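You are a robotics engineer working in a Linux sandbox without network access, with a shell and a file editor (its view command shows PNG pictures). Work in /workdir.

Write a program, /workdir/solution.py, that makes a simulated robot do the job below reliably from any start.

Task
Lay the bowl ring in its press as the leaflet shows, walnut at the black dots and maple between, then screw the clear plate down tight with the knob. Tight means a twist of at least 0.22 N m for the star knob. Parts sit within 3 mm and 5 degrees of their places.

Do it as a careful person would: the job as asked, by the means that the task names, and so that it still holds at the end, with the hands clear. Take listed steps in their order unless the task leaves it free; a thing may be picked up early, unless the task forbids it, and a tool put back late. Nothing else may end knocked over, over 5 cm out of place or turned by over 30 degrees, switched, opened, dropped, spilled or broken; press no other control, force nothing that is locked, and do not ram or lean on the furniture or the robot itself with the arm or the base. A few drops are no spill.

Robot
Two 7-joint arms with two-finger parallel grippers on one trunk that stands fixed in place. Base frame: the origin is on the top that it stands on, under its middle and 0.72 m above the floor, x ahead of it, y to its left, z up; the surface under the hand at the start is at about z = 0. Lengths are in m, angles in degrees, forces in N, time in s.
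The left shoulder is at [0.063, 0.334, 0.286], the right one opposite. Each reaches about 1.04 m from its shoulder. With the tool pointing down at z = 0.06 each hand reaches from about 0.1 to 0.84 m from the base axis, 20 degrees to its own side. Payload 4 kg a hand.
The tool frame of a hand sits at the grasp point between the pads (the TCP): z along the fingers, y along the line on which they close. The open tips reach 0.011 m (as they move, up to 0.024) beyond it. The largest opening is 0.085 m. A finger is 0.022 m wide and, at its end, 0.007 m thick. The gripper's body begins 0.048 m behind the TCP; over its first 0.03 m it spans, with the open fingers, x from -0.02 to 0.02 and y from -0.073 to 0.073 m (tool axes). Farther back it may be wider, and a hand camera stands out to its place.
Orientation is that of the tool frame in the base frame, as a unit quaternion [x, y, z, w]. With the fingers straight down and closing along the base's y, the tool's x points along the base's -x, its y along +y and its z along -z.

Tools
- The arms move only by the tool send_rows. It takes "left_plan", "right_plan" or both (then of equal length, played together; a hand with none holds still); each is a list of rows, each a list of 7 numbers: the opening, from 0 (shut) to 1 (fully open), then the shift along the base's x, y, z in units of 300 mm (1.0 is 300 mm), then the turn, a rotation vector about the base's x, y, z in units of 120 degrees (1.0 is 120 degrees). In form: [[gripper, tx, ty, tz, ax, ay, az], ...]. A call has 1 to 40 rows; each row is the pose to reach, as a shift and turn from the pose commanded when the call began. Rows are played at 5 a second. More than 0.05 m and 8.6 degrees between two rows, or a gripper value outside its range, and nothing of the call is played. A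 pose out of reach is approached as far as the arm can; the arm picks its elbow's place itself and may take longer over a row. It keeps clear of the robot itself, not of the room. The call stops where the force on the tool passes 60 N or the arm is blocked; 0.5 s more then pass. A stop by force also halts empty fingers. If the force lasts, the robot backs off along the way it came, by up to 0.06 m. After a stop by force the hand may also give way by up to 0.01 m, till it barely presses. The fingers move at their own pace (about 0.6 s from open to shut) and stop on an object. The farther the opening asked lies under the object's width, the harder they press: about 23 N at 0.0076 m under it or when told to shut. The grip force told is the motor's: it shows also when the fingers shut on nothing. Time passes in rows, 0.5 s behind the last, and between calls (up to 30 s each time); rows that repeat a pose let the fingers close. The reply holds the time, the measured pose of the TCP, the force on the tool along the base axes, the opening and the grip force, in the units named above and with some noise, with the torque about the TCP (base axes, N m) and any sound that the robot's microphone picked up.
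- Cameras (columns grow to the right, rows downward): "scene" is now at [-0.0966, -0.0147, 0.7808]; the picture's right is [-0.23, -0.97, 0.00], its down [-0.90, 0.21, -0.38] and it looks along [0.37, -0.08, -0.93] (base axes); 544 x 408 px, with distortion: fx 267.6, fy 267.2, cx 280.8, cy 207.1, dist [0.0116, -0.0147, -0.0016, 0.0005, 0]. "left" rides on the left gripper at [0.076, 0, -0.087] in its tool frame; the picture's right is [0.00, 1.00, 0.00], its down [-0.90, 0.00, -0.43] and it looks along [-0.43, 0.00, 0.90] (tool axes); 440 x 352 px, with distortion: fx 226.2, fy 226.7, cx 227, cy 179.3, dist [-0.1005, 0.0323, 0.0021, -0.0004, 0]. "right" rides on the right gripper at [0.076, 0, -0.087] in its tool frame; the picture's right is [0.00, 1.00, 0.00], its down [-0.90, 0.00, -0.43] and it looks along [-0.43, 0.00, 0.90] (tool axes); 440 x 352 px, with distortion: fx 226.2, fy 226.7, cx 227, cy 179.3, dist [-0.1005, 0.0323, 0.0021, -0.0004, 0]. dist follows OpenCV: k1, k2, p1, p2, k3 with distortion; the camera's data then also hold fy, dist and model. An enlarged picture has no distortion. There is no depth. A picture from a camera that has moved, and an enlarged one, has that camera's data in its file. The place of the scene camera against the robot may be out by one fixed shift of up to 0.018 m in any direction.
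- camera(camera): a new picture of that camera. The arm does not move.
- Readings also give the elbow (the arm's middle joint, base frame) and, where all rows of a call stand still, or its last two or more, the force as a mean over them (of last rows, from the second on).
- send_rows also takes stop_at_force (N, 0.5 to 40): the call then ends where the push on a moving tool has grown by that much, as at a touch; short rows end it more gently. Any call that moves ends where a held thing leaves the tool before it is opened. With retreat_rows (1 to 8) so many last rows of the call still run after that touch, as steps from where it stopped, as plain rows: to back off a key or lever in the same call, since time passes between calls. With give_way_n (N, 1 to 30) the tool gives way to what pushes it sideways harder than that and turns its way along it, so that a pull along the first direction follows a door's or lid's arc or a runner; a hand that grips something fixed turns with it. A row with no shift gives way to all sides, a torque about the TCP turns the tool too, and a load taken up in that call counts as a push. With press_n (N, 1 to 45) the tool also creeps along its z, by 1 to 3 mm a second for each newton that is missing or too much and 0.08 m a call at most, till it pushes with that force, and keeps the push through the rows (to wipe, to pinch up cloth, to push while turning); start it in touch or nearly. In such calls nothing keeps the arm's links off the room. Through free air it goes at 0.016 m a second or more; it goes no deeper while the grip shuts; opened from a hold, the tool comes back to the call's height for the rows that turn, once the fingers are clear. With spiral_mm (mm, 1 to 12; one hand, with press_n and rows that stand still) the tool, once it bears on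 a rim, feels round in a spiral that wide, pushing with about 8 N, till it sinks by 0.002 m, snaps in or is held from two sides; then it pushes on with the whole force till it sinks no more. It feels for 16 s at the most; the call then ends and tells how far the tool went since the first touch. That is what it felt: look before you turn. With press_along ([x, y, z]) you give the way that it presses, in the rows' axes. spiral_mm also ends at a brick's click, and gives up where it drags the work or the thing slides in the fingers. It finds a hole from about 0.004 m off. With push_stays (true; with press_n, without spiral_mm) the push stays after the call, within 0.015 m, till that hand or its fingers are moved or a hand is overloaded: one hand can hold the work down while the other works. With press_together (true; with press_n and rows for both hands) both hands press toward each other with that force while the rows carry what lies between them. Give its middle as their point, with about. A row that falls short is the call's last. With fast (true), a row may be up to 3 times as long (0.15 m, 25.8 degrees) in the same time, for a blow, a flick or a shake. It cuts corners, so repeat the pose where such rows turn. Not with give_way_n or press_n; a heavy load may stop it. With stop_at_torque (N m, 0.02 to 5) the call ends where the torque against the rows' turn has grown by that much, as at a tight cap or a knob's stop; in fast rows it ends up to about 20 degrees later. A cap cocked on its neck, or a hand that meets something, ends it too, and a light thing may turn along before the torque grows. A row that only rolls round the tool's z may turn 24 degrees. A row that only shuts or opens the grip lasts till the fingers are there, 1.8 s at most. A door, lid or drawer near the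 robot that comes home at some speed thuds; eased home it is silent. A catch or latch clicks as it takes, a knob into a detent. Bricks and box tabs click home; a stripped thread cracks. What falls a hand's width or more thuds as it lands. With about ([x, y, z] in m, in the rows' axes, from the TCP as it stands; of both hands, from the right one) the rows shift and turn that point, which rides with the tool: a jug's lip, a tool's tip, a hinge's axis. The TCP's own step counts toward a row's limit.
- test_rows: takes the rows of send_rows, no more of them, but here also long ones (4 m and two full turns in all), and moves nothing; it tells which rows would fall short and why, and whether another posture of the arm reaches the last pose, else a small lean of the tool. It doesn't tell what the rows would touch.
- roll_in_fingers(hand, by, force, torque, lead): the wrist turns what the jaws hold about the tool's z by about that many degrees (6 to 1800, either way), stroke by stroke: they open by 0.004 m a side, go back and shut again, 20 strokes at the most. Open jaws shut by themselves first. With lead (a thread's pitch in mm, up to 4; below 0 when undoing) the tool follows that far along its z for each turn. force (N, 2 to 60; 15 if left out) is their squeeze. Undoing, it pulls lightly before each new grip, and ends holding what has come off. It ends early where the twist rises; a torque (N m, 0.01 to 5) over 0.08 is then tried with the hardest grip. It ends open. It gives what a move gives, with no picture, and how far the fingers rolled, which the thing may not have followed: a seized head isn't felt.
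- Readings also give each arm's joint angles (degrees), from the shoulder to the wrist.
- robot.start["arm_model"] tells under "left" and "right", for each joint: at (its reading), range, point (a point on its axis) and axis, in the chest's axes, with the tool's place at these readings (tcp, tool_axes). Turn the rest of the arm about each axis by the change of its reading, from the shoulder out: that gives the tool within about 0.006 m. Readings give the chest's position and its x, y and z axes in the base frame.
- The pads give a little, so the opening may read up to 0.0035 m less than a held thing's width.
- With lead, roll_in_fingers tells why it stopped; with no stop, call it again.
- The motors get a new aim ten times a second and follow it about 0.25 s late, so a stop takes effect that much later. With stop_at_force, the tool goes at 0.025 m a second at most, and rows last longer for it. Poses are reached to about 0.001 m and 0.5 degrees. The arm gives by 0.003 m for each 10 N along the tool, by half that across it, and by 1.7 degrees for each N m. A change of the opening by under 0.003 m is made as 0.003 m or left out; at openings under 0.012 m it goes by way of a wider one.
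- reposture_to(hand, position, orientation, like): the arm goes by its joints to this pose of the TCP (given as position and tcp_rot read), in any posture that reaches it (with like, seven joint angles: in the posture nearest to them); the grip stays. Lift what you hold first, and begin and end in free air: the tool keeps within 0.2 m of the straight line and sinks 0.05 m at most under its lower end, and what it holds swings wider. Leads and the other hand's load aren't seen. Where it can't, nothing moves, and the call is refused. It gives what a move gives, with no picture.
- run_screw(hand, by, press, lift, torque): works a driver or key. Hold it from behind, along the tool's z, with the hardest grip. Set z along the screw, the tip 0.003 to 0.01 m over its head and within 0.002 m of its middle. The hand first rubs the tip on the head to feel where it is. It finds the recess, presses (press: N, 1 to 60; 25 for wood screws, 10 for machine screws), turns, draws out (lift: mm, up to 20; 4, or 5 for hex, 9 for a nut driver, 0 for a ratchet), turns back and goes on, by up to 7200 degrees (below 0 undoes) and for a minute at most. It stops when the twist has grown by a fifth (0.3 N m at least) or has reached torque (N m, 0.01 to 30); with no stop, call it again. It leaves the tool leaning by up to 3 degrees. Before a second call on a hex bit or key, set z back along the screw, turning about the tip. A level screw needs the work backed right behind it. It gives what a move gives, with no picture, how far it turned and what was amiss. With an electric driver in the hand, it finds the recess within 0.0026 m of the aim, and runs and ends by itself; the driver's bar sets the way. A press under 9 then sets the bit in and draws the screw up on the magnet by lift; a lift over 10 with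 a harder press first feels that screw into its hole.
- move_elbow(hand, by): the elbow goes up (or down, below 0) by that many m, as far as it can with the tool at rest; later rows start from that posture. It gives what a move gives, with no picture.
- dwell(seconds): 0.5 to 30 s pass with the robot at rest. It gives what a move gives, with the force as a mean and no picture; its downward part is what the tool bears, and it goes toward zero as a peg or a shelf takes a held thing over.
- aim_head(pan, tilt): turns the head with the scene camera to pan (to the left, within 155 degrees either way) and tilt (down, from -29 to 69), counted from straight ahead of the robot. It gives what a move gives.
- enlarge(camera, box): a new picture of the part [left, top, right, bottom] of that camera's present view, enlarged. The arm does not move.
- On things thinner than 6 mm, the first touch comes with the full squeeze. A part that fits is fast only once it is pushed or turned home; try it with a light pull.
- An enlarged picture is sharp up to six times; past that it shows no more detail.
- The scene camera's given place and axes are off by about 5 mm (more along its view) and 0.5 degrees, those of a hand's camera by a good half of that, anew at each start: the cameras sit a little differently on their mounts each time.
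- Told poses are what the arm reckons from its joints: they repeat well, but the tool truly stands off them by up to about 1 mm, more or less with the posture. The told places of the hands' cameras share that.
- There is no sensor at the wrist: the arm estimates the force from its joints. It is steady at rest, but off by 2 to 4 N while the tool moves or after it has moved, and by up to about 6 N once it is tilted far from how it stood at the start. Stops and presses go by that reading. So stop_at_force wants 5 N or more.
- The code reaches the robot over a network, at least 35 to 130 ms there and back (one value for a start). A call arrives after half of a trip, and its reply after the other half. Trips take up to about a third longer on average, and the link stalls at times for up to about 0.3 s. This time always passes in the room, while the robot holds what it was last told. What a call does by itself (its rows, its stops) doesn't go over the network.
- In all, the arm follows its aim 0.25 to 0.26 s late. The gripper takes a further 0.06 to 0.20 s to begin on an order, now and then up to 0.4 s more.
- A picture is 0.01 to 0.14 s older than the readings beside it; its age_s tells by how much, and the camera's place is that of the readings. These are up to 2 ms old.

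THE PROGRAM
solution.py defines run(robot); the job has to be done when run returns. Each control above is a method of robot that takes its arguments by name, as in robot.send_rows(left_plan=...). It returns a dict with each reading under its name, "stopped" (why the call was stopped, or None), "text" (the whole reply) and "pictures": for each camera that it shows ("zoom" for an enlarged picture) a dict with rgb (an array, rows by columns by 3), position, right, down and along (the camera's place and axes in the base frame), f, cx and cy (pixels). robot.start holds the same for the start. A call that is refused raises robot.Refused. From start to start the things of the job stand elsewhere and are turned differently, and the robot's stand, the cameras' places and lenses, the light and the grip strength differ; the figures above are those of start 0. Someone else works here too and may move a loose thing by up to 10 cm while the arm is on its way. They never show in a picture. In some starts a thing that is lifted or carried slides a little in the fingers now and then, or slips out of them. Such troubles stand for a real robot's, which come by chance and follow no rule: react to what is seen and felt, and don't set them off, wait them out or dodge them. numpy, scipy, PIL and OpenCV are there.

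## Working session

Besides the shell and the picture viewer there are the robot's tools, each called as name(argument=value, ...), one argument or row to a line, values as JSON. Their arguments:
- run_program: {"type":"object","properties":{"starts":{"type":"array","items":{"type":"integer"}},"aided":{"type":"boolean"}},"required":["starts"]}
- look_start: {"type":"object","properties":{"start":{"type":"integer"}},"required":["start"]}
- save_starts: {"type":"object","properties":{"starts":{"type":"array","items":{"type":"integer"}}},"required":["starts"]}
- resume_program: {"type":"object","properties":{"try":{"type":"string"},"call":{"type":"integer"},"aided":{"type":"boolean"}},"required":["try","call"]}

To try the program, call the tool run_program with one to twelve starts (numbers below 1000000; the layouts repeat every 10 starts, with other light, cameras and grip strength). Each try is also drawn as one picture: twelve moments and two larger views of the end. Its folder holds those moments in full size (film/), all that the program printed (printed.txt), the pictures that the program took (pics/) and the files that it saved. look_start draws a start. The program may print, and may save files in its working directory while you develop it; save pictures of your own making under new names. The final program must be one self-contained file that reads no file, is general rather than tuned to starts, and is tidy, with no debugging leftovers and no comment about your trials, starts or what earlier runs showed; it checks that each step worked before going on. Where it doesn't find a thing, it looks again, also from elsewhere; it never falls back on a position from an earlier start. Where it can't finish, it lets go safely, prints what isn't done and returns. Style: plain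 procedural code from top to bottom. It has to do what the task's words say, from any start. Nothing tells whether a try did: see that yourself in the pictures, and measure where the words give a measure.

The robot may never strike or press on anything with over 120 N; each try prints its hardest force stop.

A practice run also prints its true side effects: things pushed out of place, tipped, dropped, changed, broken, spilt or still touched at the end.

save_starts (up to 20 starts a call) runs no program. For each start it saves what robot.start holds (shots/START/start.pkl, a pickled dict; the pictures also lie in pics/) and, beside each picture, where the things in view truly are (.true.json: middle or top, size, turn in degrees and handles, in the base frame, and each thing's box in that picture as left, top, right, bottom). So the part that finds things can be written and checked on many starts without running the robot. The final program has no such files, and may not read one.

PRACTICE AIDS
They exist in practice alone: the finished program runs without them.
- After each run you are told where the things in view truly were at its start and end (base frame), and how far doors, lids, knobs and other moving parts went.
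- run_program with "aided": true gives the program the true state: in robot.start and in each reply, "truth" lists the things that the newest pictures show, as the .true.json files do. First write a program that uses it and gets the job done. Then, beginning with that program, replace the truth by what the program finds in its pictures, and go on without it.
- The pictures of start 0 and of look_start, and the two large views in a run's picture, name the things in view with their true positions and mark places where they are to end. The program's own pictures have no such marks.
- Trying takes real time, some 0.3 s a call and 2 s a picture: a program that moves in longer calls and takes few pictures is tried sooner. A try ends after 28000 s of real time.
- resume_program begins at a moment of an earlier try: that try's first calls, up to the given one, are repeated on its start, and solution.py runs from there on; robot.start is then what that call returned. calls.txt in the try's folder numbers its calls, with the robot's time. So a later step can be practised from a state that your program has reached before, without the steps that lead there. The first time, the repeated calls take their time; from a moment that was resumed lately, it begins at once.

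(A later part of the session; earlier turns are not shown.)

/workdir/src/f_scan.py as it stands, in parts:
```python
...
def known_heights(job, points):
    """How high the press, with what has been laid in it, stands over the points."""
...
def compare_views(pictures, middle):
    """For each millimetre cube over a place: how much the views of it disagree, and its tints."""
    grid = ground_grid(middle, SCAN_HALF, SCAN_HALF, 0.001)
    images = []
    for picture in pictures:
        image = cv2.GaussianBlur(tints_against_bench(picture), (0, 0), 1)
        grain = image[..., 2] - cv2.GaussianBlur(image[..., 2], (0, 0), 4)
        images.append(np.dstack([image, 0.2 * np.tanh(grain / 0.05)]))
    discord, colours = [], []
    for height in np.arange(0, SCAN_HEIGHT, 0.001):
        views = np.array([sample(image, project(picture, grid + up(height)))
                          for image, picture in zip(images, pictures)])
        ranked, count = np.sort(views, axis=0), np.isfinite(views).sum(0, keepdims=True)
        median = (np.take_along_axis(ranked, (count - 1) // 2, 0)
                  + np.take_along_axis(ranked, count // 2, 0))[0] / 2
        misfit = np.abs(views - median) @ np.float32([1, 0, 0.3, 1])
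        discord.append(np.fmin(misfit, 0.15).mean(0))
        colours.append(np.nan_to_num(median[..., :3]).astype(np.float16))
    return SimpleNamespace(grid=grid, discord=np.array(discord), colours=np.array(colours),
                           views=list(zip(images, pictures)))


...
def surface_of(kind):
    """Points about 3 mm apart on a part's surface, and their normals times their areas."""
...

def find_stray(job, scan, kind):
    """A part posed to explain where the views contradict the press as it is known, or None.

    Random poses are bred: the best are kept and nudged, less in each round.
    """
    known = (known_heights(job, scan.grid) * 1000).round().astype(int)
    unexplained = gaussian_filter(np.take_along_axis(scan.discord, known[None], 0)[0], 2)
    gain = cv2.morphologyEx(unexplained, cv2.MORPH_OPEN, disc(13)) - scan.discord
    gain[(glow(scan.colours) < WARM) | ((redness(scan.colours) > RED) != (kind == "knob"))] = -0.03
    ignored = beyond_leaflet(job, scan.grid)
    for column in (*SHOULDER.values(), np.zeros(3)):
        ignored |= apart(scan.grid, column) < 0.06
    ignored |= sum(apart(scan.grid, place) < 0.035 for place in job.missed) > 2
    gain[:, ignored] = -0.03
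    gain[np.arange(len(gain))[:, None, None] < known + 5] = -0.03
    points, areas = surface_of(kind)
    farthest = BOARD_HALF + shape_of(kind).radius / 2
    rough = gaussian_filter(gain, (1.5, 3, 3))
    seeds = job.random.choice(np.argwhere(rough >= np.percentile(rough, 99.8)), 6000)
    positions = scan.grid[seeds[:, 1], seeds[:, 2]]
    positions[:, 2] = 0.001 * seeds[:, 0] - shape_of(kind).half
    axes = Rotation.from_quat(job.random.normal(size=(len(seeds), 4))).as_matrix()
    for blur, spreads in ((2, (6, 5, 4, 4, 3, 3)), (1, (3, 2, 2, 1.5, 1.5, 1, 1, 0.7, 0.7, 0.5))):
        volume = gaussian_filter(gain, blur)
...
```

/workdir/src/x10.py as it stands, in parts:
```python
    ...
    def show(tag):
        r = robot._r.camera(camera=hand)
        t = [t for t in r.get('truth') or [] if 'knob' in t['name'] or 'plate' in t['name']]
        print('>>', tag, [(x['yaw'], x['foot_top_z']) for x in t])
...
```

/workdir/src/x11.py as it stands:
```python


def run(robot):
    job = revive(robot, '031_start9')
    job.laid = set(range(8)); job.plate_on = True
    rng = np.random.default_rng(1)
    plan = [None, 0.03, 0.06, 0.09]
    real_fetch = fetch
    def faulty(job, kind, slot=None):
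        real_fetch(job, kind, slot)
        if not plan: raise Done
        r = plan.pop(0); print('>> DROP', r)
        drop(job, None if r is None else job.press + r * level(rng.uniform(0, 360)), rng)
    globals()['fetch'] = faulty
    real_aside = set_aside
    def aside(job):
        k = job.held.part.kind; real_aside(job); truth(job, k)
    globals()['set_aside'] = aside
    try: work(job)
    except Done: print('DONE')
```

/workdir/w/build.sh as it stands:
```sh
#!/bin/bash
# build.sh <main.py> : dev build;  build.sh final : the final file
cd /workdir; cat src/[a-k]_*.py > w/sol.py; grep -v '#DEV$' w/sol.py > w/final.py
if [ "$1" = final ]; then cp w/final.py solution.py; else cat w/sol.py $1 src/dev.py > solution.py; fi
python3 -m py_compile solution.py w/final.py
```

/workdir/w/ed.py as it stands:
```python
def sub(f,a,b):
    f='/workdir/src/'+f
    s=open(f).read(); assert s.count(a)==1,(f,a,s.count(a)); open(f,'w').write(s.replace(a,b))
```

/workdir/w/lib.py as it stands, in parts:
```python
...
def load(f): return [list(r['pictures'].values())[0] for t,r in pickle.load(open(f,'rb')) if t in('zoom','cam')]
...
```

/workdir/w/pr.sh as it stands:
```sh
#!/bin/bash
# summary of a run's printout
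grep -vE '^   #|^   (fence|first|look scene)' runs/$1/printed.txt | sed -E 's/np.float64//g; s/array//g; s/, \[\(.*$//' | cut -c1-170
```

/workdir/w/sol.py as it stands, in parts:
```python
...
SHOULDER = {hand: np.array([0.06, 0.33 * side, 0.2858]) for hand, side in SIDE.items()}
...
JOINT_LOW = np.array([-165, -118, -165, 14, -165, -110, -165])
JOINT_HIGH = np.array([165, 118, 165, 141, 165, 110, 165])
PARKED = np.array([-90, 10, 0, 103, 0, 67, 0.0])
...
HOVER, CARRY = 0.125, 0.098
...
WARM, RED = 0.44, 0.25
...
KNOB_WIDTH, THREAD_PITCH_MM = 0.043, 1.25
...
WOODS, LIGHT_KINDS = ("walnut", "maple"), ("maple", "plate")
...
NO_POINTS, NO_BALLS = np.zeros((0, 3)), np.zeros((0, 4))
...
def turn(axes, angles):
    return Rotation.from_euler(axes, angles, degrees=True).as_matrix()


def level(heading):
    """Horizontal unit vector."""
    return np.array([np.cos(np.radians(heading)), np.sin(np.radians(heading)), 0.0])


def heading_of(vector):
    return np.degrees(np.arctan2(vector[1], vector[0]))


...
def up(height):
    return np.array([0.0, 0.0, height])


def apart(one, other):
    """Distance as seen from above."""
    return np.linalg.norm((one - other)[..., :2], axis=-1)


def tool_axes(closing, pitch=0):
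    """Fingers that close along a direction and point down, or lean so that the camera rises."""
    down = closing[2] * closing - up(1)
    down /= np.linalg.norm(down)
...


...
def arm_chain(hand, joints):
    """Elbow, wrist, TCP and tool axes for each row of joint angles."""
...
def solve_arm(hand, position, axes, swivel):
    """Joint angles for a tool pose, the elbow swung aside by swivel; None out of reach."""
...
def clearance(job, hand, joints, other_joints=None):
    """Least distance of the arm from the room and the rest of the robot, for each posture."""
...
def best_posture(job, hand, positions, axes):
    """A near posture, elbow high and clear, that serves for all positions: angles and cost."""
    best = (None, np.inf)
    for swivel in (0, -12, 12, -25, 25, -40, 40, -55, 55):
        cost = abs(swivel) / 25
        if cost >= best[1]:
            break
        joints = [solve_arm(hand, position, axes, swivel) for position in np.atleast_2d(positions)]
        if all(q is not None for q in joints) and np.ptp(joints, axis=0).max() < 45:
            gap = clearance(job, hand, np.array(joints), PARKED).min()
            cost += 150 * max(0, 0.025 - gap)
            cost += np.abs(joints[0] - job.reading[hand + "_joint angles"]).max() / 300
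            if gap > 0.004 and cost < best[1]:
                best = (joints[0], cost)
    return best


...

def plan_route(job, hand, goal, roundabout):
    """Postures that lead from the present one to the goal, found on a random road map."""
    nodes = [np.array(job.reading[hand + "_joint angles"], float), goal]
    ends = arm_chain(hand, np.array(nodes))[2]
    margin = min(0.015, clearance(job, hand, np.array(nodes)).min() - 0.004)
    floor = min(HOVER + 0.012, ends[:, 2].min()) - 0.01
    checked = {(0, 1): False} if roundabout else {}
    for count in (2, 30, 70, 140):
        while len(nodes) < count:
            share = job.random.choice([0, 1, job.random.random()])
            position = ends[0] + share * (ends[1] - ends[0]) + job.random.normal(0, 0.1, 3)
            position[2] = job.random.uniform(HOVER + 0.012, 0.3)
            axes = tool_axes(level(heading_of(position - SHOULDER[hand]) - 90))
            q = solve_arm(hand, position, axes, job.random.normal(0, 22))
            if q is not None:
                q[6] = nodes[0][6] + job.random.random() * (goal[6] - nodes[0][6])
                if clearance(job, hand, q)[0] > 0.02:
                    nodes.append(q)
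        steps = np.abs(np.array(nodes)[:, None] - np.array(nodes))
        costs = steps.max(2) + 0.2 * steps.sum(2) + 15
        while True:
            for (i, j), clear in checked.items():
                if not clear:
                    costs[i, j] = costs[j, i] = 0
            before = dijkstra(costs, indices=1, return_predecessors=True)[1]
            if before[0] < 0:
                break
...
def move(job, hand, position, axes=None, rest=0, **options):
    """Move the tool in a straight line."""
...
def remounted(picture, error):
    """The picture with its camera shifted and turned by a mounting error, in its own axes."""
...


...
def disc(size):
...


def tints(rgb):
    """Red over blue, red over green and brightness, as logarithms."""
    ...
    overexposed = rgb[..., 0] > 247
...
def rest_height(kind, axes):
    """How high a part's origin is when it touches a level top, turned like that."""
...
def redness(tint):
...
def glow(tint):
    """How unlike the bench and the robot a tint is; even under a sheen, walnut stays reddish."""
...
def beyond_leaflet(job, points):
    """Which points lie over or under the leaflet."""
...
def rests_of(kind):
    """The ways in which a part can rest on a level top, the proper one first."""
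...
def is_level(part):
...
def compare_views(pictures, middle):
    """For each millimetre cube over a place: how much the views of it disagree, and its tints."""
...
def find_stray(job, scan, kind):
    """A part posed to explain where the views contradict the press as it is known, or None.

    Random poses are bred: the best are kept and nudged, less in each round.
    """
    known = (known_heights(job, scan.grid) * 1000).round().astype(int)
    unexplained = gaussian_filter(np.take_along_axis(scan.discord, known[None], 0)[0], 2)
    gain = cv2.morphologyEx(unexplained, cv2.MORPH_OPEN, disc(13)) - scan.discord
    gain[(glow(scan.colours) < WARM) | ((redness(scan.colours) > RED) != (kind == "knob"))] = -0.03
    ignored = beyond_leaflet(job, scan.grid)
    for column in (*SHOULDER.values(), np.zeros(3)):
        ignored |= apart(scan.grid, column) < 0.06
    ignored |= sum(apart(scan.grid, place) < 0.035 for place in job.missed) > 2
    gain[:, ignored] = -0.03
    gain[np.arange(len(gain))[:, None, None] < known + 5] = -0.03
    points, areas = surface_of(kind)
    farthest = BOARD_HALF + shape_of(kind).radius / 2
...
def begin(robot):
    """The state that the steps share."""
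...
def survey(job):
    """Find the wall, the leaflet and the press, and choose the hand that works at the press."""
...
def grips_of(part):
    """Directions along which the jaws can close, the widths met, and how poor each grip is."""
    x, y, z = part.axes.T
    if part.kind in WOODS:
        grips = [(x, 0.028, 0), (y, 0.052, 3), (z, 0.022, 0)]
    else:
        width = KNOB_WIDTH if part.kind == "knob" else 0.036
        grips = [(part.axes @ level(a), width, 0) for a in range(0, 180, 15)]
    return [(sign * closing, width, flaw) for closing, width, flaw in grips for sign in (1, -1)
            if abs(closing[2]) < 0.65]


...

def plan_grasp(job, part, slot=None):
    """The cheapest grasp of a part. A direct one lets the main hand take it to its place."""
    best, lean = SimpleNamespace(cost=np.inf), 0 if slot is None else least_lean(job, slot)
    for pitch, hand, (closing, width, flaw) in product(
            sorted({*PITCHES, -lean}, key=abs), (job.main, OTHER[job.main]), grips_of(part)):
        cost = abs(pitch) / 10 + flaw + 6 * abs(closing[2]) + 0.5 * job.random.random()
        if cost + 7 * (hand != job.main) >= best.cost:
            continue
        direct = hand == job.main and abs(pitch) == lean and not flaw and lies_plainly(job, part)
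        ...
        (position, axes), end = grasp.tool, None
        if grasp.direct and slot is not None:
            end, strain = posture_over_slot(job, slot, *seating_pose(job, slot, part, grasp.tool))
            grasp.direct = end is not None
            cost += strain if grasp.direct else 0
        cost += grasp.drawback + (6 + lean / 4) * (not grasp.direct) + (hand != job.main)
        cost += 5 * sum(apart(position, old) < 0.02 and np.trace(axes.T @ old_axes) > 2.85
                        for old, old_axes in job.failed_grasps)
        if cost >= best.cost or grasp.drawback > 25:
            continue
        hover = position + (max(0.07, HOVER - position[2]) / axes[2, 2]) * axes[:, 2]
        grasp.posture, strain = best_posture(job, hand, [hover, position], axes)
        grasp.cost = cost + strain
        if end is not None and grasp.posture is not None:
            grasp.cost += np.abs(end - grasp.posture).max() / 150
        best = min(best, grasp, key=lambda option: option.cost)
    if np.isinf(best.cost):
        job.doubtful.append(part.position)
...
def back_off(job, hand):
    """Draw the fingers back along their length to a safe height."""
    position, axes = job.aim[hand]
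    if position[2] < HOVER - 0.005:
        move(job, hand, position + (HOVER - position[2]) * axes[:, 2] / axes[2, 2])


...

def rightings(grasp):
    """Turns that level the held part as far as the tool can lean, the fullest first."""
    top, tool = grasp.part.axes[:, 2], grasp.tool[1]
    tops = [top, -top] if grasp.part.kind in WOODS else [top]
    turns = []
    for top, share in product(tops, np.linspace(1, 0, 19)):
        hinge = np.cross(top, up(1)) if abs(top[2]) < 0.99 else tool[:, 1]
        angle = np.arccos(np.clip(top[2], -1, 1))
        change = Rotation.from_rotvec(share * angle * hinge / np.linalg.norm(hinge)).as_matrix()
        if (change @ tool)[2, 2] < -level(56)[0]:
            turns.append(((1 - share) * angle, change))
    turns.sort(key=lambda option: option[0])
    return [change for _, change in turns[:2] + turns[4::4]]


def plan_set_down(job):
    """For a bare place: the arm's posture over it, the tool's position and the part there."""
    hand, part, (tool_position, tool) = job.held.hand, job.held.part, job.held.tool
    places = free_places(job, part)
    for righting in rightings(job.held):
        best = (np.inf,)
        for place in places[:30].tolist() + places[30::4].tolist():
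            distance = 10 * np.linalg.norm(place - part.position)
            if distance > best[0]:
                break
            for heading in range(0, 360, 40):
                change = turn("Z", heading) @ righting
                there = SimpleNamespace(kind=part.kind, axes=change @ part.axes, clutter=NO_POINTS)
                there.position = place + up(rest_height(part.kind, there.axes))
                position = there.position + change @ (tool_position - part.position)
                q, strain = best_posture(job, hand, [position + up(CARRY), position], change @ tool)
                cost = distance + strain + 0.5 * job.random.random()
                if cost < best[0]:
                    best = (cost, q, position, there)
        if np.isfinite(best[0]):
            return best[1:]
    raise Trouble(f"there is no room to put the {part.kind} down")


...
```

```bash
cd /workdir; cat > /tmp/e4.py <<'E'
import sys,re; sys.path.insert(0,'w')
from ed import sub
sub('b_arm.py','''            cost += 150 * max(0, 0.025 - gap)
''','''            cost += 150 * max(0, 0.025 - gap) + 4 * (joints[0][5] < 10)
''')
sub('b_arm.py','''"""A near posture, elbow high and clear, that serves for all positions: angles and cost."""''',
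'''"""A near posture that serves for all positions, and its cost.

    The elbow should be high, the arm well clear of everything and the wrist not bent backward.
    """''')
sub('b_arm.py','''def plan_route(job, hand, goal, roundabout):
''','''def random_waypoint(job, hand, start, goal):
    """A posture with the tool down, somewhere on the way, or one that unfolds from either end."""
    random = job.random
    share = random.choice([0, 1, random.random()])
    if random.random() < 0.25:
        q = (start, goal)[round(share)] + random.normal(0, 8, 7)
        q[1] -= random.uniform(0, 30)
        q[3:6] += random.random(3) * (PARKED - q)[3:6]
        return np.clip(q, JOINT_LOW + 3, JOINT_HIGH - 3)
    ends = arm_chain(hand, np.array([start, goal]))[2]
    position = ends[0] + share * (ends[1] - ends[0]) + random.normal(0, 0.1, 3)
    position[2] = random.uniform(HOVER + 0.012, 0.3)
    axes = tool_axes(level(heading_of(position - SHOULDER[hand]) - 90))
    q = solve_arm(hand, position, axes, random.normal(0, 22))
    if q is not None:
        q[6] = start[6] + random.random() * (goal[6] - start[6])
    return q


def plan_route(job, hand, goal, roundabout):
''')
s=open('src/b_arm.py').read()
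a=s.index('            share = job.random.choice([0, 1, job.random.random()])'); b=s.index('        steps = np.abs(np.array(nodes)[:, None]')
s=s[:a]+'''            q = random_waypoint(job, hand, *nodes[:2])
            if q is not None and clearance(job, hand, q)[0] > 0.02:
                if arm_chain(hand, q)[2][0, 2] > HOVER + 0.012:
                    nodes.append(q)
'''+s[b:]
open('src/b_arm.py','w').write(s)

sub('g_fetch.py','''        width = KNOB_WIDTH if part.kind == "knob" else 0.036
        grips = [(part.axes @ level(a), width, 0) for a in range(0, 180, 15)]
''','''        width = KNOB_WIDTH if part.kind == "knob" else 0.036
        step = 60 if part.kind == "knob" and not is_level(part) else 15
        grips = [(part.axes @ level(a), width, 0) for a in range(0, 180, step)]
''')
s=open('src/g_fetch.py').read()
a=s.index('def rightings'); b=s.index('def plan_set_down')
s=s[:a]+s[b:]
a=s.index('def plan_grasp')
s=s[:a]+'''def rightings(grasp):
    """Turns that level a held part as far as the tool can lean, the fullest first.

    Each comes with the tilt that it leaves.
    """
    top, tool = grasp.part.axes[:, 2], grasp.tool[1]
    options = []
    for top in (top, -top) if grasp.part.kind in WOODS else (top,):
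        tilt = np.degrees(np.arccos(np.clip(top[2], -1, 1)))
        hinge = np.cross(top, up(1)) if abs(top[2]) < 0.99 else -tool[:, 1]
        for left in np.arange(0, tilt + 1, 5):
            change = Rotation.from_rotvec((tilt - left) * hinge / np.linalg.norm(hinge), True)
            camera_side, _, fingers = change.apply(tool.T)
            if fingers[2] < -level(56)[0] and camera_side[2] > -level(49)[1]:
                options.append((left, change.as_matrix()))
    options.sort(key=lambda option: option[0])
    return options[:2] + options[4::4]


'''+s[a:]
open('src/g_fetch.py','w').write(s)
sub('g_fetch.py','''        if cost >= best.cost or grasp.drawback > 25:
''','''        if not is_level(part):
            cost += max(0, min((left for left, _ in rightings(grasp)), default=180) - 35) / 3
        if cost >= best.cost or grasp.drawback > 25:
''')
sub('g_fetch.py','for righting in rightings(job.held):','for _, righting in rightings(job.held):')
sub('g_fetch.py','''    """Draw the fingers back along their length to a safe height."""
    position, axes = job.aim[hand]
    if position[2] < HOVER - 0.005:
        move(job, hand, position + (HOVER - position[2]) * axes[:, 2] / axes[2, 2])
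''','''    """Draw the fingers back along their length, then rise to a safe height."""
    position, axes = job.aim[hand]
    if position[2] < HOVER - 0.005:
        if axes[2, 2] > -0.995:
            position = position - 0.035 * axes[:, 2]
            move(job, hand, position)
        move(job, hand, position + up(max(0, HOVER - position[2])))
''')
E
python3 /tmp/e4.py; w/build.sh src/x11.py; cat > w/t28.py <<'E'
import sys,pickle,time; sys.path.insert(0,'w')
from sol import *
import sol
L=pickle.load(open('runs/031_start9/log.pkl','rb'))
job=begin(SimpleNamespace(start=L[0][2])); survey(job); job.press_heading=0; job.laid=set(range(8)); job.plate_on=True
job.reading['left_joint angles']=PARKED.copy()
job.reading['right_joint angles']=[97, 34, -9, 139, -104, -56, 6]
print(clearance(job,'right',np.array(job.reading['right_joint angles'],float)))
for k in range(4):
    t=time.time()
    try: print(np.round(plan_route(job,'right',PARKED,False)),time.time()-t)
    except Trouble as e: print(e,time.time()-t)
job.reading['right_joint angles']=PARKED.copy()
pic=L[0][2]['pictures']['scene']
sol.take_picture=lambda *a: pic
for pos in ([0.23,-0.086],[0.35,0.1],[0.1,0.0],[0.33,0.3],[0.1,-0.15],[0.4,-0.2]):
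  for rest in rests_of('knob')[1:3]+[rests_of('knob')[6]]:
    axes=turn('Z',job.random.uniform(0,360))@rest
    part=SimpleNamespace(kind='knob',axes=axes,position=np.r_[pos,rest_height('knob',axes)],clutter=NO_POINTS)
    t=time.time()
    try:
        g=plan_grasp(job,part); job.held=g; t1=time.time()-t
        q,p,there=plan_set_down(job)
        print('    tilt',round(np.degrees(np.arccos(axes[2,2]))),'->',round(np.degrees(np.arccos(there.axes[2,2]))),g.posture.round(),q.round(),p.round(3),round(t1,1),round(time.time()-t,1))
    except Trouble as e: print(e)
E
python3 w/t28.py
```

```text
[-0.00861385]
[[102.   3.  11. 127. -73. -22.  17.]
 [  6. -16. -26. 125.  -8.  69.   5.]
 [-33.  -5. -16. 115.  -2.  70.   5.]
 [-90.  10.   0. 103.   0.  67.   0.]] 0.22064661979675293
[[101.   3.  -6. 134. -87. -37.  14.]
 [ 98.  19.  65. 121. -22.  53.   5.]
 [ 45.  -9.  80. 127.  11.  56.   4.]
 [-90.  10.   0. 103.   0.  67.   0.]] 0.10320639610290527
the right arm has no clear way 0.3644382953643799
the right arm has no clear way 0.381119966506958
grasp knob right 52 [0.68 0.73 0.  ] 0.043 False 6.9 35.4
    tilt 180 -> 80 [-24.  49. -34. 106. -14.  68. 139.] [ -2.  34.  -0. 126. -49.  59. -20.] [ 0.299 -0.138  0.032] 0.2 2.1
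grasp knob right 0 [ 0.9   0.3  -0.31] 0.043 False 1.4 9.9
    tilt 38 -> 0 [ 44.  28.  -0. 110.  -9.  58.  70.] [ 13.  27.  -0. 125. -43.  50. -36.] [ 0.296 -0.108  0.031] 0.1 0.6
grasp knob right 0 [-0.48  0.86  0.17] 0.043 False 0.0 8.2
    tilt 90 -> 35 [ 10.  17. -38. 133.   2.  30. 161.] [  68.   51.   -0.   92.   24.   89. -156.] [ 0.288 -0.107  0.027] 0.0 1.2
grasp knob left 39 [ 0.96 -0.29  0.  ] 0.043 False 6.5 39.8
    tilt 180 -> 95 [  67.   47.   -0.   84.   24.   82. -151.] [ 28.  36.   0. 118. -75.  47. -36.] [ 0.336 -0.061  0.033] 0.3 1.8
grasp knob right 0 [ 0.94 -0.15  0.31] 0.043 False 1.4 10.3
    tilt 38 -> 0 [70. 35.  0. 96. 24. 47. -5.] [  60.   41.   -0.   93.   20.   75. -154.] [ 0.329 -0.07   0.031] 0.1 0.7
grasp knob right 0 [-0.58  0.79  0.17] 0.043 False 0.0 8.1
    tilt 90 -> 35 [ 36.  38. -19.  91.   2.  50. 163.] [  83.   44.    0.  114.   51.   68. -152.] [ 0.319 -0.072  0.027] 0.0 1.2
grasp knob right 52 [ 0.49  0.87 -0.  ] 0.043 False 6.9 35.8
    tilt 180 -> 80 [ -4.  46. -36. 116. -21.  56. 138.] [ 29.  32.  -0. 136. -68.  52. -16.] [ 0.163 -0.015  0.032] 0.4 1.7
grasp knob right 26 [-0.5   0.81 -0.31] 0.043 False 4.4 18.6
    tilt 38 -> 0 [ 76.  45.   0.  83.  -6.  83. 135.] [ 65.  18.   0. 123. -10.  44. -51.] [ 0.155 -0.038  0.037] 0.3 0.6
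grasp knob left 26 [0.46 0.87 0.17] 0.043 False 0.0 24.5
    tilt 90 -> 65 [ 70.  40.   0.  91. -11.  75. 141.] [ 43.  45.  -0. 100. -34.  79. 145.] [0.163 0.    0.032] 0.1 0.4
grasp knob left 52 [-0.99  0.17  0.  ] 0.043 False 6.9 36.2
    tilt 180 -> 80 [-57.  48. -16.  99. -19.  78. 152.] [ 52.  48.   0.  89. -23.  86. -21.] [ 0.169 -0.007  0.032] 0.3 1.9
grasp knob right 0 [ 0.6  -0.74 -0.31] 0.043 False 1.4 9.9
    tilt 38 -> 0 [ 56.  54.   0.  56. -19.  65. -10.] [ 44.  32.  -0. 113. -34.  59. 145.] [ 0.179 -0.003  0.031] 0.1 0.5
grasp knob right 0 [-0.98  0.08  0.17] 0.043 False 0.0 7.8
    tilt 90 -> 35 [  61.   71.    0.   18.   -9.   95. -156.] [  70.   52.    0.   89.   35.   86. -147.] [ 0.345 -0.068  0.027] 0.0 1.2
grasp knob right 52 [-0.74  0.67  0.  ] 0.043 False 6.9 35.3
    tilt 180 -> 80 [ 49.  53. -15.  84.  -1.  95. 164.] [ 51.  48.  -0.  90. -17.  88. -15.] [ 0.188 -0.031  0.032] 0.3 2.1
grasp knob left 0 [-0.85 -0.43  0.31] 0.043 False 1.4 11.1
    tilt 38 -> 0 [ 70.  32.  -0. 102. -25.  46.  11.] [ 46.  30.  -0. 117. -45.  51. 137.] [ 0.178 -0.034  0.031] 0.1 0.4
grasp knob left 0 [0.34 0.92 0.17] 0.043 False 0.0 9.7
    tilt 90 -> 35 [ 88.  42.   0.  80.   4.  67. 110.] [ 43.  49.  -0.  98. -41.  79. 147.] [ 0.163 -0.038  0.027] 0.1 1.4
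grasp knob right 52 [ 0.97  0.26 -0.  ] 0.043 False 6.9 35.2
    tilt 180 -> 80 [-39.  49. -16.  95. -27.  75. 145.] [-24.  34.   0. 127. -57.  56. -21.] [ 0.388 -0.24   0.032] 0.4 2.2
grasp knob right 0 [-0.51  0.8  -0.31] 0.043 False 1.4 12.7/workdir/w/t28.py:24: RuntimeWarning: invalid value encountered in arccos
  print('    tilt',round(np.degrees(np.arccos(axes[2,2]))),'->',round(np.degrees(np.arccos(there.axes[2,2]))),g.posture.round(),q.round(),p.round(3),round(t1,1),round(time.time()-t,1))
Traceback (most recent call last):
  File "/workdir/w/t28.py", line 24, in <module>
    print('    tilt',round(np.degrees(np.arccos(axes[2,2]))),'->',round(np.degrees(np.arccos(there.axes[2,2]))),g.posture.round(),q.round(),p.round(3),round(t1,1),round(time.time()-t,1))
                                                                  ~~~~~^^^^^^^^^^^^^^^^^^^^^^^^^^^^^^^^^^^^^^^^
ValueError: cannot convert float NaN to integer
```

resume_program(
  try="031_start9",
  call=281,
  aided=true,
)

```text
start 9: the program ran to its end; ended at 1247 s after 344 calls; force stops 0; side effects: br knob is still touched; picture: runs/034_start9/film.png
truly, at the start (base frame, m): walnut segment middle [0.185, 0.305, 0.011], turned 141.0 degrees; maple segment middle [0.061, -0.091, 0.011], turned -153.0 degrees; walnut segment middle [0.345, 0.088, 0.011], turned -57.0 degrees; maple segment middle [0.241, 0.403, 0.011], turned 61.0 degrees; walnut segment middle [0.027, 0.207, 0.011], turned -44.0 degrees; maple segment middle [0.348, 0.013, 0.011], turned -45.0 degrees; walnut segment middle [0.178, -0.252, 0.011], turned -127.0 degrees; maple segment middle [0.355, 0.243, 0.011], turned -69.0 degrees; press plate middle [0.361, 0.472, 0.014], turned -94.0 degrees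; star knob middle [0.245, -0.023, 0.012], turned -19.0 degrees; bowl ring leaflet middle [0.505, 0.055, 0.133], turned -93.0 degrees; long walnut strip middle [0.47, 0.65, 0.011], turned -22.0 degrees
truly, at the end (base frame, m): walnut segment middle [0.16, 0.15, 0.029], turned 90.0 degrees; maple segment middle [0.246, 0.115, 0.029], turned -135.0 degrees; walnut segment middle [0.261, 0.15, 0.029], turned -90.0 degrees; maple segment middle [0.175, 0.115, 0.029], turned 135.0 degrees; walnut segment middle [0.21, 0.2, 0.029], turned 0.0 degrees; maple segment middle [0.175, 0.186, 0.029], turned 45.0 degrees; walnut segment middle [0.21, 0.1, 0.029], turned 180.0 degrees; maple segment middle [0.245, 0.186, 0.029], turned -45.0 degrees; press plate middle [0.21, 0.149, 0.054], turned 122.0 degrees; star knob middle [0.229, -0.04, 0.109], turned -37.0 degrees; bowl ring leaflet middle [0.505, 0.055, 0.133], turned -93.0 degrees; long maple strip middle [0.46, -0.35, 0.011], turned 18.0 degrees
b', 0.29), ('knob', 0.71), ('knob', 0.66), ('knob', 0.69)])
   #308 send_ 1218.4s r [0.1514, 0.0072, 0.0579] [-3.0, 0.6, 0.9] 0.0565 0.1 [73, 30, -1, 123, 2, 26, -99]
   #309 send_ 1220.1s r [0.152, 0.0077, 0.0317] [-2.1, -0.2, 1.5] 0.0565 0.0 [74, 34, 0, 124, 2, 21, -99]
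   #310 send_ 1221.9s r [0.152, 0.0077, 0.0322] [-2.3, -0.5, 2.0] 0.0418 42.8 [74, 34, 0, 124, 2, 21, -99]
   #311 send_ 1223.4s r [0.1518, 0.0076, 0.0451] [-2.1, -0.3, 0.7] 0.0418 43.0 [74, 32, -1, 124, 1, 23, -99]
   #312 send_ 1225.1s r [0.1518, 0.0077, 0.1312] [-2.6, 0.2, -2.1] 0.0418 43.3 [73, 20, -1, 119, 1, 40, -98]
   #313 camera 
   set aside at [ 0.23  -0.04   0.017] [-0.  0.  1.]
   #314 repos 1227.0s r [0.2351, -0.042, 0.1311] [-1.8, 0.6, 1.2] 0.0418 42.8 [58, 19, 0, 121, 0, 39, -81]
   #315 send_ 1228.4s r [0.2346, -0.0417, 0.0524] [-3.3, 0.0, 0.9] 0.0418 43.0 [59, 30, 0, 126, 0, 23, -81]
   #316 send_ 1230.3s r [0.2344, -0.0413, 0.0322] [-2.6, -1.0, 0.6] 0.0418 42.4 [59, 33, 0, 127, 0, 19, -81] stopped in row 2 (right hand): the force on the tool changed by as much as was asked; the commanded pose now lies on the row's line, as far along as the tool got
   #317 send_ 1231.7s r [0.2344, -0.0413, 0.0322] [-2.6, -0.8, 0.1] 0.0544 0.1 [59, 33, 0, 127, 0, 19, -81]
   #318 send_ 1233.4s r [0.2344, -0.0423, 0.1257] [-2.3, 1.1, -0.4] 0.0544 0.1 [59, 19, 0, 122, 0, 38, -81]
>> truth ('star knob', [0.229, -0.039, 0.012], 'yaw', -37.0, 'tilt', 0, [0.0, 0.023])
grasp knob right 0 [ 0.38 -0.93 -0.  ] 0.043 True 0.0 0.2
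   #319 send_ 1234.9s r [0.2346, -0.0422, 0.125] [-2.0, 1.0, -0.4] 0.0572 0.1 [59, 19, 0, 122, 0, 38, -81]
   #320 repos 1238.0s r [0.2303, -0.04, 0.1248] [-2.3, 1.0, -0.2] 0.0572 0.0 [58, 20, 0, 121, 0, 38, -37]
   #321 enlarge 
   look right knob [ 0.228 -0.04 ] ('knob', array([ 0.2291, -0.0398,  0.0165]), np.float64(-67.5), array([0., 0., 1.]), np.float64(0.77), [('knob', 0.29), ('knob', 0.65), ('knob', 0.62), ('knob', 0.63)])
   #322 send_ 1240.7s r [0.2295, -0.0397, 0.0579] [-2.2, 0.0, 2.0] 0.0572 0.1 [59, 29, 0, 125, 0, 25, -38]
   #323 send_ 1242.3s r [0.2291, -0.0397, 0.0321] [-1.0, 1.5, -0.3] 0.0572 0.1 [59, 33, 0, 127, 1, 20, -37]
   #324 send_ 1244.0s r [0.2292, -0.0397, 0.0326] [-0.8, 0.9, 0.8] 0.0428 42.8 [59, 33, 0, 127, 1, 20, -37]
   #325 send_ 1245.5s r [0.2289, -0.04, 0.0443] [-2.0, 0.4, 0.1] 0.0428 42.8 [59, 31, 0, 126, 0, 22, -37]
   #326 send_ 1247.1s r [0.2288, -0.0399, 0.1306] [-0.3, 0.9, -0.7] 0.0428 42.6 [58, 19, -1, 121, 0, 39, -37]
DONE
real 742
```

```bash
cd /workdir; w/pr.sh 034_start9
```

```text
grasp knob right 0 [-0.31 -0.95 -0.  ] 0.043 True 0.0 0.5
   look right knob [ 0.244 -0.023] ('knob', ([ 0.2453, -0.0238,  0.0165]), (-48.1), ([0., 0., 1.]), (0.78)
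>> DROP None
>> truth ('star knob', [0.246, -0.03, 0.012], 'yaw', -19.0, 'tilt', 0, [0.0, 0.023])
Mishap: INJECTED drop.
stray knob [0.299 0.046 0.045] [ 1.   -0.09 -0.  ] -16.0
grasp knob right 0 [ 0.83 -0.56 -0.  ] 0.043 True 0.0 0.5
   look right knob [ 0.245 -0.031] ('knob', ([ 0.2454, -0.0297,  0.0165]), (-49.0), ([0., 0., 1.]), (0.76)
>> DROP 0.03
>> truth ('star knob', [0.188, 0.197, 0.065], 'yaw', 12.0, 'tilt', 38, [0.038, 0.091])
Mishap: INJECTED drop.
stray knob [0.186 0.198 0.067] [ 0.4  -0.55 -0.74] 47.2
grasp knob right 0 [-0.48 -0.81  0.34] 0.043 False 3.1 11.7
   set aside at [0.17  0.32  0.017] [-0. -0.  1.]
>> truth ('star knob', [0.17, 0.32, 0.012], 'yaw', 9.0, 'tilt', 0, [0.0, 0.023])
Mishap: the knob lay astray on the press.
stray knob [0.217 0.25  0.06 ] [-0.96 -0.3   0.  ] -16.0
grasp knob right 26 [0.93 0.36 0.  ] 0.043 False 0.0 9.4
   look right knob [0.169 0.32 ] ('knob', ([0.1697, 0.3193, 0.0165]), (-80.9), ([0., 0., 1.]), (0.82)
   set aside at [0.25  0.32  0.016] [0. 0. 1.]
>> truth ('star knob', [0.251, 0.322, 0.012], 'yaw', 9.0, 'tilt', 0, [0.0, 0.023])
grasp knob right 0 [0.91 0.41 0.  ] 0.043 True 0.0 0.2
   look right knob [0.25  0.319] ('knob', ([0.2496, 0.3214, 0.0165]), (-82.2), ([0., 0., 1.]), (0.77)
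>> DROP 0.06
>> truth ('star knob', [0.146, 0.166, 0.062], 'yaw', 30.0, 'tilt', 0, [0.05, 0.073])
Mishap: INJECTED drop.
stray knob [0.148 0.169 0.061] [-0.02  0.02 -1.  ] 2.7
grasp knob right 0 [-0.89 -0.46  0.  ] 0.043 False 0.0 6.2
   set aside at [0.17  0.    0.017] [ 0.05 -0.03  1.  ]
>> truth ('star knob', [0.172, -0.001, 0.012], 'yaw', 70.0, 'tilt', 0, [0.0, 0.023])
Mishap: the knob lay astray on the press.
stray knob [0.154 0.047 0.071] [ 0.59 -0.81 -0.  ] -16.0
grasp knob right 0 [ 0.79  0.61 -0.03] 0.043 True 0.0 0.5
   look right knob [ 0.172 -0.002] ('knob', ([ 0.1708, -0.0009,  0.0165]), (-80.3), ([0., 0., 1.]), (0.76)
>> DROP 0.09
>> truth ('star knob', [0.121, 0.126, 0.03], 'yaw', 38.0, 'tilt', 0, [0.018, 0.041])
Mishap: INJECTED drop.
stray knob [0.104 0.12  0.02 ] [-0.86 -0.37  0.36] -2.2
   look left maple [ 0.516 -0.178] ('maple', ([ 0.5087, -0.164 ,  0.0187]), (88.4), ([ 0.38, -0.92,  0.  ]), (0.42)
   look left maple [ 0.565 -0.306] None
   look left maple [ 0.516 -0.178] None
   look left maple [ 0.541 -0.303] ('maple', ([ 0.5585, -0.314 ,  0.011 ]), (18.0), ([0., 0., 1.]), (0.43)
   look left maple [ 0.579 -0.315] None
   look left maple [ 0.516 -0.178] None
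   look left maple [ 0.541 -0.303] None
   look left maple [ 0.579 -0.315] ('maple', ([ 0.5671, -0.3113,  0.011 ]), (-160.2), ([0., 0., 1.]), (0.35)
   look left maple [ 0.299 -0.4  ] ('maple', ([ 0.3003, -0.399 ,  0.011 ]), (-162.9), ([0., 0., 1.]), (0.52)
   look left maple [ 0.343 -0.385] None
   look left maple [ 0.299 -0.4  ] None
   look left maple [ 0.343 -0.385] ('maple', ([ 0.33  , -0.3895,  0.011 ]), (-160.8), ([0., 0., 1.]), (0.48)
   look left maple [-0.034  0.38 ] ('maple', ([-0.0265,  0.3906,  0.011 ]), (87.9), ([0., 0., 1.]), (0.1)
   look left maple [ 0.041 -0.289] ('maple', ([ 0.0471, -0.2857,  0.011 ]), (-12.0), ([0., 0., 1.]), (0.18)
Mishap: no loose knob is in sight.
stray knob [0.114 0.121 0.032] [ 0.63  0.43 -0.65] 4.4
grasp knob right 0 [-0.77  0.48 -0.42] 0.043 False 0.0 9.8
   set aside at [0.15  0.    0.017] [-0.  0.  1.]
>> truth ('star knob', [0.147, 0.01, 0.012], 'yaw', -37.0, 'tilt', 0, [0.0, 0.023])
Mishap: the knob lay astray on the press.
stray knob [0.146 0.01  0.019] [1.  0.  0.1] -92.0
grasp knob right 0 [-0.45 -0.89 -0.  ] 0.043 True 0.0 0.3
   look right knob [0.145 0.011] ('knob', ([0.1471, 0.0095, 0.0165]), (-67.7), ([0., 0., 1.]), (0.79)
   set aside at [ 0.23  -0.04   0.017] [-0.  0.  1.]
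>> truth ('star knob', [0.229, -0.039, 0.012], 'yaw', -37.0, 'tilt', 0, [0.0, 0.023])
grasp knob right 0 [ 0.38 -0.93 -0.  ] 0.043 True 0.0 0.2
   look right knob [ 0.228 -0.04 ] ('knob', ([ 0.2291, -0.0398,  0.0165]), (-67.5), ([0., 0., 1.]), (0.77)
DONE
real 742
```

```bash
cd /workdir; cat w/scans.py w/t16.py; ls w/scans | head -50; grep -n "^stray" runs/034_start9/printed.txt | cut -c1-100
```

```text
# collect all-round scans from runs into w/scans/<run>_<n>.pkl
import sys,pickle,os,re; sys.path.insert(0,'w')
from sol import *
os.makedirs('w/scans',exist_ok=True)
for run_ in sys.argv[1:]:
    L=pickle.load(open(f'runs/{run_}/log.pkl','rb')); lines=open(f'runs/{run_}/printed.txt').read().split('\n')
    line=[l for l in lines if l.startswith('calibrated')][0]; found=np.array(eval(line[line.index('['):line.index(']')+1]))
    job=begin(SimpleNamespace(start=L[0][2])); survey(job)
    for k,l in enumerate(lines):
        if l.startswith('   slot 0'):
            ids=[]; j=k-1
            while re.match(r'\s+#\d+ (enlarge|repos)',lines[j]):
                if 'enlarge' in lines[j]: ids.append(int(lines[j].split()[0][1:]))
                j-=1
            pics=[remounted(L[i][2]['pictures']['zoom'],found[3:]) for i in ids[::-1]]
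            pickle.dump((found,pics,job.leaflet),open(f'w/scans/{run_}_{ids[0]}.pkl','wb')); print(run_,ids)
import sys,pickle,glob,io,contextlib; sys.path.insert(0,'w')
import sol
from sol import *
sol.STRAY_EVIDENCE['maple']=-99
for f in sys.argv[1:] or sorted(glob.glob('w/scans/*.pkl')):
    found,pics,leaf=pickle.load(open(f,'rb'))
    job=SimpleNamespace(press=np.array([*found[:2],0]),press_heading=found[2],laid=set(),plate_on=False,random=np.random.default_rng(0),leaflet=leaf,missed=[])
    scan=compare_views(pics,job.press)
    o=io.StringIO()
    with contextlib.redirect_stdout(o): c=[slot_content(job,scan,k) for k in range(8)]
    job.laid={k for k in range(8) if c[k]==WOODS[k%2]}
    print(f[8:-4],''.join((x or '-')[0] for x in c),[l.split()[2:4] for l in o.getvalue().strip().split('\n')][::2]); print('     ',end='')
    s=find_stray(job,scan,'maple')
014_start4_135.pkl
017_start5_162.pkl
017_start5_189.pkl
017_start5_215.pkl
017_start5_335.pkl
017_start5_432.pkl
017_start5_45.pkl
017_start5_66.pkl
017_start5_87.pkl
024_start0_220.pkl
024_start0_240.pkl
024_start1_255.pkl
025_start2_159.pkl
025_start2_255.pkl
025_start2_292.pkl
025_start6_252.pkl
028_start13_242.pkl
028_start13_362.pkl
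36:stray knob [0.299 0.046 0.045] [ 1.   -0.09 -0.  ] -16.0
73:stray knob [0.186 0.198 0.067] [ 0.4  -0.55 -0.74] 47.2
106:stray knob [0.217 0.25  0.06 ] [-0.96 -0.3   0.  ] -16.0
156:stray knob [0.148 0.169 0.061] [-0.02  0.02 -1.  ] 2.7
187:stray knob [0.154 0.047 0.071] [ 0.59 -0.81 -0.  ] -16.0
217:stray knob [0.104 0.12  0.02 ] [-0.86 -0.37  0.36] -2.2
331:stray knob [0.114 0.121 0.032] [ 0.63  0.43 -0.65] 4.4
365:stray knob [0.146 0.01  0.019] [1.  0.  0.1] -92.0
```

```bash
cd /workdir; cat > w/scans2.py <<'E'
# scans2.py <base run> <run>: scans before each "stray" line, with the last truth line
import sys,pickle,os,re; sys.path.insert(0,'w')
from sol import *
os.makedirs('w/scans2',exist_ok=True)
base,run_=sys.argv[1:3]
L0=pickle.load(open(f'runs/{base}/log.pkl','rb'))
line=[l for l in open(f'runs/{base}/printed.txt') if l.startswith('calibrated')][0]; found=np.array(eval(line[line.index('['):line.index(']')+1]))
job=begin(SimpleNamespace(start=L0[0][2])); survey(job); del L0
L=pickle.load(open(f'runs/{run_}/log.pkl','rb')); lines=open(f'runs/{run_}/printed.txt').read().split('\n'); tr=''
for k,l in enumerate(lines):
    if l.startswith('>> truth'): tr=l
    if l.startswith('stray'):
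        ids=[]; j=k-1
        while re.match(r'\s+(#\d+ (enlarge|repos)|slot)',lines[j]):
            if 'enlarge' in lines[j]: ids.append(int(lines[j].split()[0][1:]))
            j-=1
        if not ids: continue
        pics=[remounted(L[i][2]['pictures']['zoom'],found[3:]) for i in ids[::-1]]
        pickle.dump((found,pics,job.leaflet,l.split()[1],tr),open(f'w/scans2/{run_}_{ids[0]:03d}.pkl','wb')); print(run_,ids)
E
python3 w/scans2.py 031_start9 034_start9
cat > w/t29.py <<'E'
import sys,pickle,glob; sys.path.insert(0,'w')
import sol
from sol import *
for f in sys.argv[1:] or sorted(glob.glob('w/scans2/*.pkl')):
    found,pics,leaf,kind,tr=pickle.load(open(f,'rb'))
    job=SimpleNamespace(press=np.array([*found[:2],0]),press_heading=found[2],laid=set(range(8)),plate_on=kind=='knob',random=np.random.default_rng(0),leaflet=leaf,missed=[])
    scan=compare_views(pics,job.press)
    print(f[9:-4],tr[9:]); print('     ',end='')
    s=find_stray(job,scan,kind)
E
cat > /tmp/e5.py <<'E'
import sys,re; sys.path.insert(0,'w')
from ed import sub
sub('f_scan.py','''    gain = cv2.morphologyEx(unexplained, cv2.MORPH_OPEN, disc(13)) - scan.discord
''','''    unexplained = cv2.morphologyEx(unexplained, cv2.MORPH_OPEN, disc(13))
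    gain = (0.1 if kind == "knob" else unexplained) - scan.discord
''')
sub('f_scan.py','''    Random poses are bred: the best are kept and nudged, less in each round.
''','''    Any red is unexplained. Random poses are bred: the best are kept and nudged, ever less.
''')
E
python3 /tmp/e5.py; w/build.sh src/x11.py; python3 w/t29.py
```

```text
034_start9 [29, 27, 25, 23, 21, 19]
034_start9 [59, 57, 55, 53, 51, 49]
034_start9 [87, 85, 83, 81, 79, 77]
034_start9 [127, 125, 123, 121, 119, 117]
034_start9 [153, 151, 149, 147, 145, 143]
034_start9 [177, 175, 173, 171, 169, 167]
034_start9 [275, 273, 271, 269, 267, 265]
034_start9 [304, 302, 300, 298, 296, 294]
034_start9_029 ('star knob', [0.246, -0.03, 0.012], 'yaw', -19.0, 'tilt', 0, [0.0, 0.023])
     stray knob [0.252 0.194 0.086] [-0.99  0.12 -0.  ] -16.0
034_start9_059 ('star knob', [0.188, 0.197, 0.065], 'yaw', 12.0, 'tilt', 38, [0.038, 0.091])
     stray knob [0.185 0.198 0.066] [ 0.39 -0.58 -0.72] 25.2
034_start9_087 ('star knob', [0.17, 0.32, 0.012], 'yaw', 9.0, 'tilt', 0, [0.0, 0.023])
     stray knob [0.252 0.216 0.093] [ 0.59 -0.81 -0.  ] -16.0
034_start9_127 ('star knob', [0.146, 0.166, 0.062], 'yaw', 30.0, 'tilt', 0, [0.05, 0.073])
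     stray knob [0.129 0.189 0.056] [-0.66 -0.75  0.  ] -14.0
034_start9_153 ('star knob', [0.172, -0.001, 0.012], 'yaw', 70.0, 'tilt', 0, [0.0, 0.023])
     stray knob [0.132 0.091 0.066] [-0.88  0.47 -0.  ] -16.0
034_start9_177 ('star knob', [0.121, 0.126, 0.03], 'yaw', 38.0, 'tilt', 0, [0.018, 0.041])
     stray knob [0.113 0.1   0.039] [-0.63 -0.77  0.  ] -16.0
034_start9_275 ('star knob', [0.121, 0.126, 0.03], 'yaw', 38.0, 'tilt', 0, [0.018, 0.041])
     stray knob [0.103 0.153 0.03 ] [ 0.99  0.14 -0.  ] -15.5
034_start9_304 ('star knob', [0.147, 0.01, 0.012], 'yaw', -37.0, 'tilt', 0, [0.0, 0.023])
     stray knob [0.136 0.044 0.03 ] [ 0.79  0.62 -0.  ] -14.2
```

```bash
cd /workdir; cat > /tmp/e6.py <<'E'
import sys,re; sys.path.insert(0,'w')
from ed import sub
sub('f_scan.py','''    """For each millimetre cube over a place: how much the views of it disagree, and its tints."""
''','''    """For each millimetre cube over a place: how much its views disagree, and what they show."""
''')
sub('f_scan.py','discord, colours = [], []','discord, colours, red_share = [], [], []')
sub('f_scan.py','''    return SimpleNamespace(grid=grid, discord=np.array(discord), colours=np.array(colours),
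                           views=list(zip(images, pictures)))''','''        red_share.append(np.float32(redness(views) > RED).sum(0) / np.maximum(count[0, ..., 0], 3))
    return SimpleNamespace(grid=grid, discord=np.array(discord), colours=np.array(colours),
                           red_share=np.array(red_share), views=list(zip(images, pictures)))''')
s=open('src/f_scan.py').read()
a=s.index('def find_stray'); b=s.index('    points, areas = surface_of(kind)')
s=s[:a]+'''def stray_evidence(job, scan, kind, known):
    """For each cube over the known heights, how much speaks for the surface of a stray part.

    The knob is red in all views. Other parts are where the views agree better than on the press.
    """
    if kind == "knob":
        gain = np.maximum(0.2 * (scan.red_share - 0.7), -0.03)
    else:
        unexplained = gaussian_filter(np.take_along_axis(scan.discord, known[None], 0)[0], 2)
        gain = cv2.morphologyEx(unexplained, cv2.MORPH_OPEN, disc(13)) - scan.discord
        gain[(glow(scan.colours) < WARM) | (redness(scan.colours) > RED)] = -0.03
    ignored = beyond_leaflet(job, scan.grid)
    for column in (*SHOULDER.values(), np.zeros(3)):
        ignored |= apart(scan.grid, column) < 0.06
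    ignored |= sum(apart(scan.grid, place) < 0.035 for place in job.missed) > 2
    gain[:, ignored] = -0.03
    gain[np.arange(len(gain))[:, None, None] < known + 5] = -0.03
    return gain


def find_stray(job, scan, kind):
    """A part posed to explain where the views contradict the press as it is known, or None.

    Random poses are bred: the best are kept and nudged, less in each round.
    """
    known = (known_heights(job, scan.grid) * 1000).round().astype(int)
    gain = stray_evidence(job, scan, kind, known)
'''+s[b:]
open('src/f_scan.py','w').write(s)
E
python3 /tmp/e6.py; w/build.sh src/x11.py; python3 w/t29.py
```

```text
034_start9_029 ('star knob', [0.246, -0.03, 0.012], 'yaw', -19.0, 'tilt', 0, [0.0, 0.023])
     stray knob [0.247 0.046 0.075] [ 0.88  0.47 -0.  ] -14.3
034_start9_059 ('star knob', [0.188, 0.197, 0.065], 'yaw', 12.0, 'tilt', 38, [0.038, 0.091])
     stray knob [0.186 0.199 0.066] [ 0.31 -0.54 -0.78] 65.9
034_start9_087 ('star knob', [0.17, 0.32, 0.012], 'yaw', 9.0, 'tilt', 0, [0.0, 0.023])
     stray knob [0.171 0.255 0.076] [ 0.99 -0.16  0.  ] -11.3
034_start9_127 ('star knob', [0.146, 0.166, 0.062], 'yaw', 30.0, 'tilt', 0, [0.05, 0.073])
     stray knob [0.144 0.166 0.06 ] [ 0.41 -0.3  -0.86] 68.3
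034_start9_153 ('star knob', [0.172, -0.001, 0.012], 'yaw', 70.0, 'tilt', 0, [0.0, 0.023])
     stray knob [0.174 0.001 0.042] [-0.89 -0.01  0.46] -47.8
034_start9_177 ('star knob', [0.121, 0.126, 0.03], 'yaw', 38.0, 'tilt', 0, [0.018, 0.041])
     stray knob [0.117 0.125 0.033] [-0.59 -0.14  0.8 ] 67.4
034_start9_275 ('star knob', [0.121, 0.126, 0.03], 'yaw', 38.0, 'tilt', 0, [0.018, 0.041])
     stray knob [0.117 0.125 0.033] [-0.59 -0.14  0.79] 67.5
034_start9_304 ('star knob', [0.147, 0.01, 0.012], 'yaw', -37.0, 'tilt', 0, [0.0, 0.023])
     stray knob [0.155 0.043 0.047] [-0.95  0.1   0.28] 13.8
```

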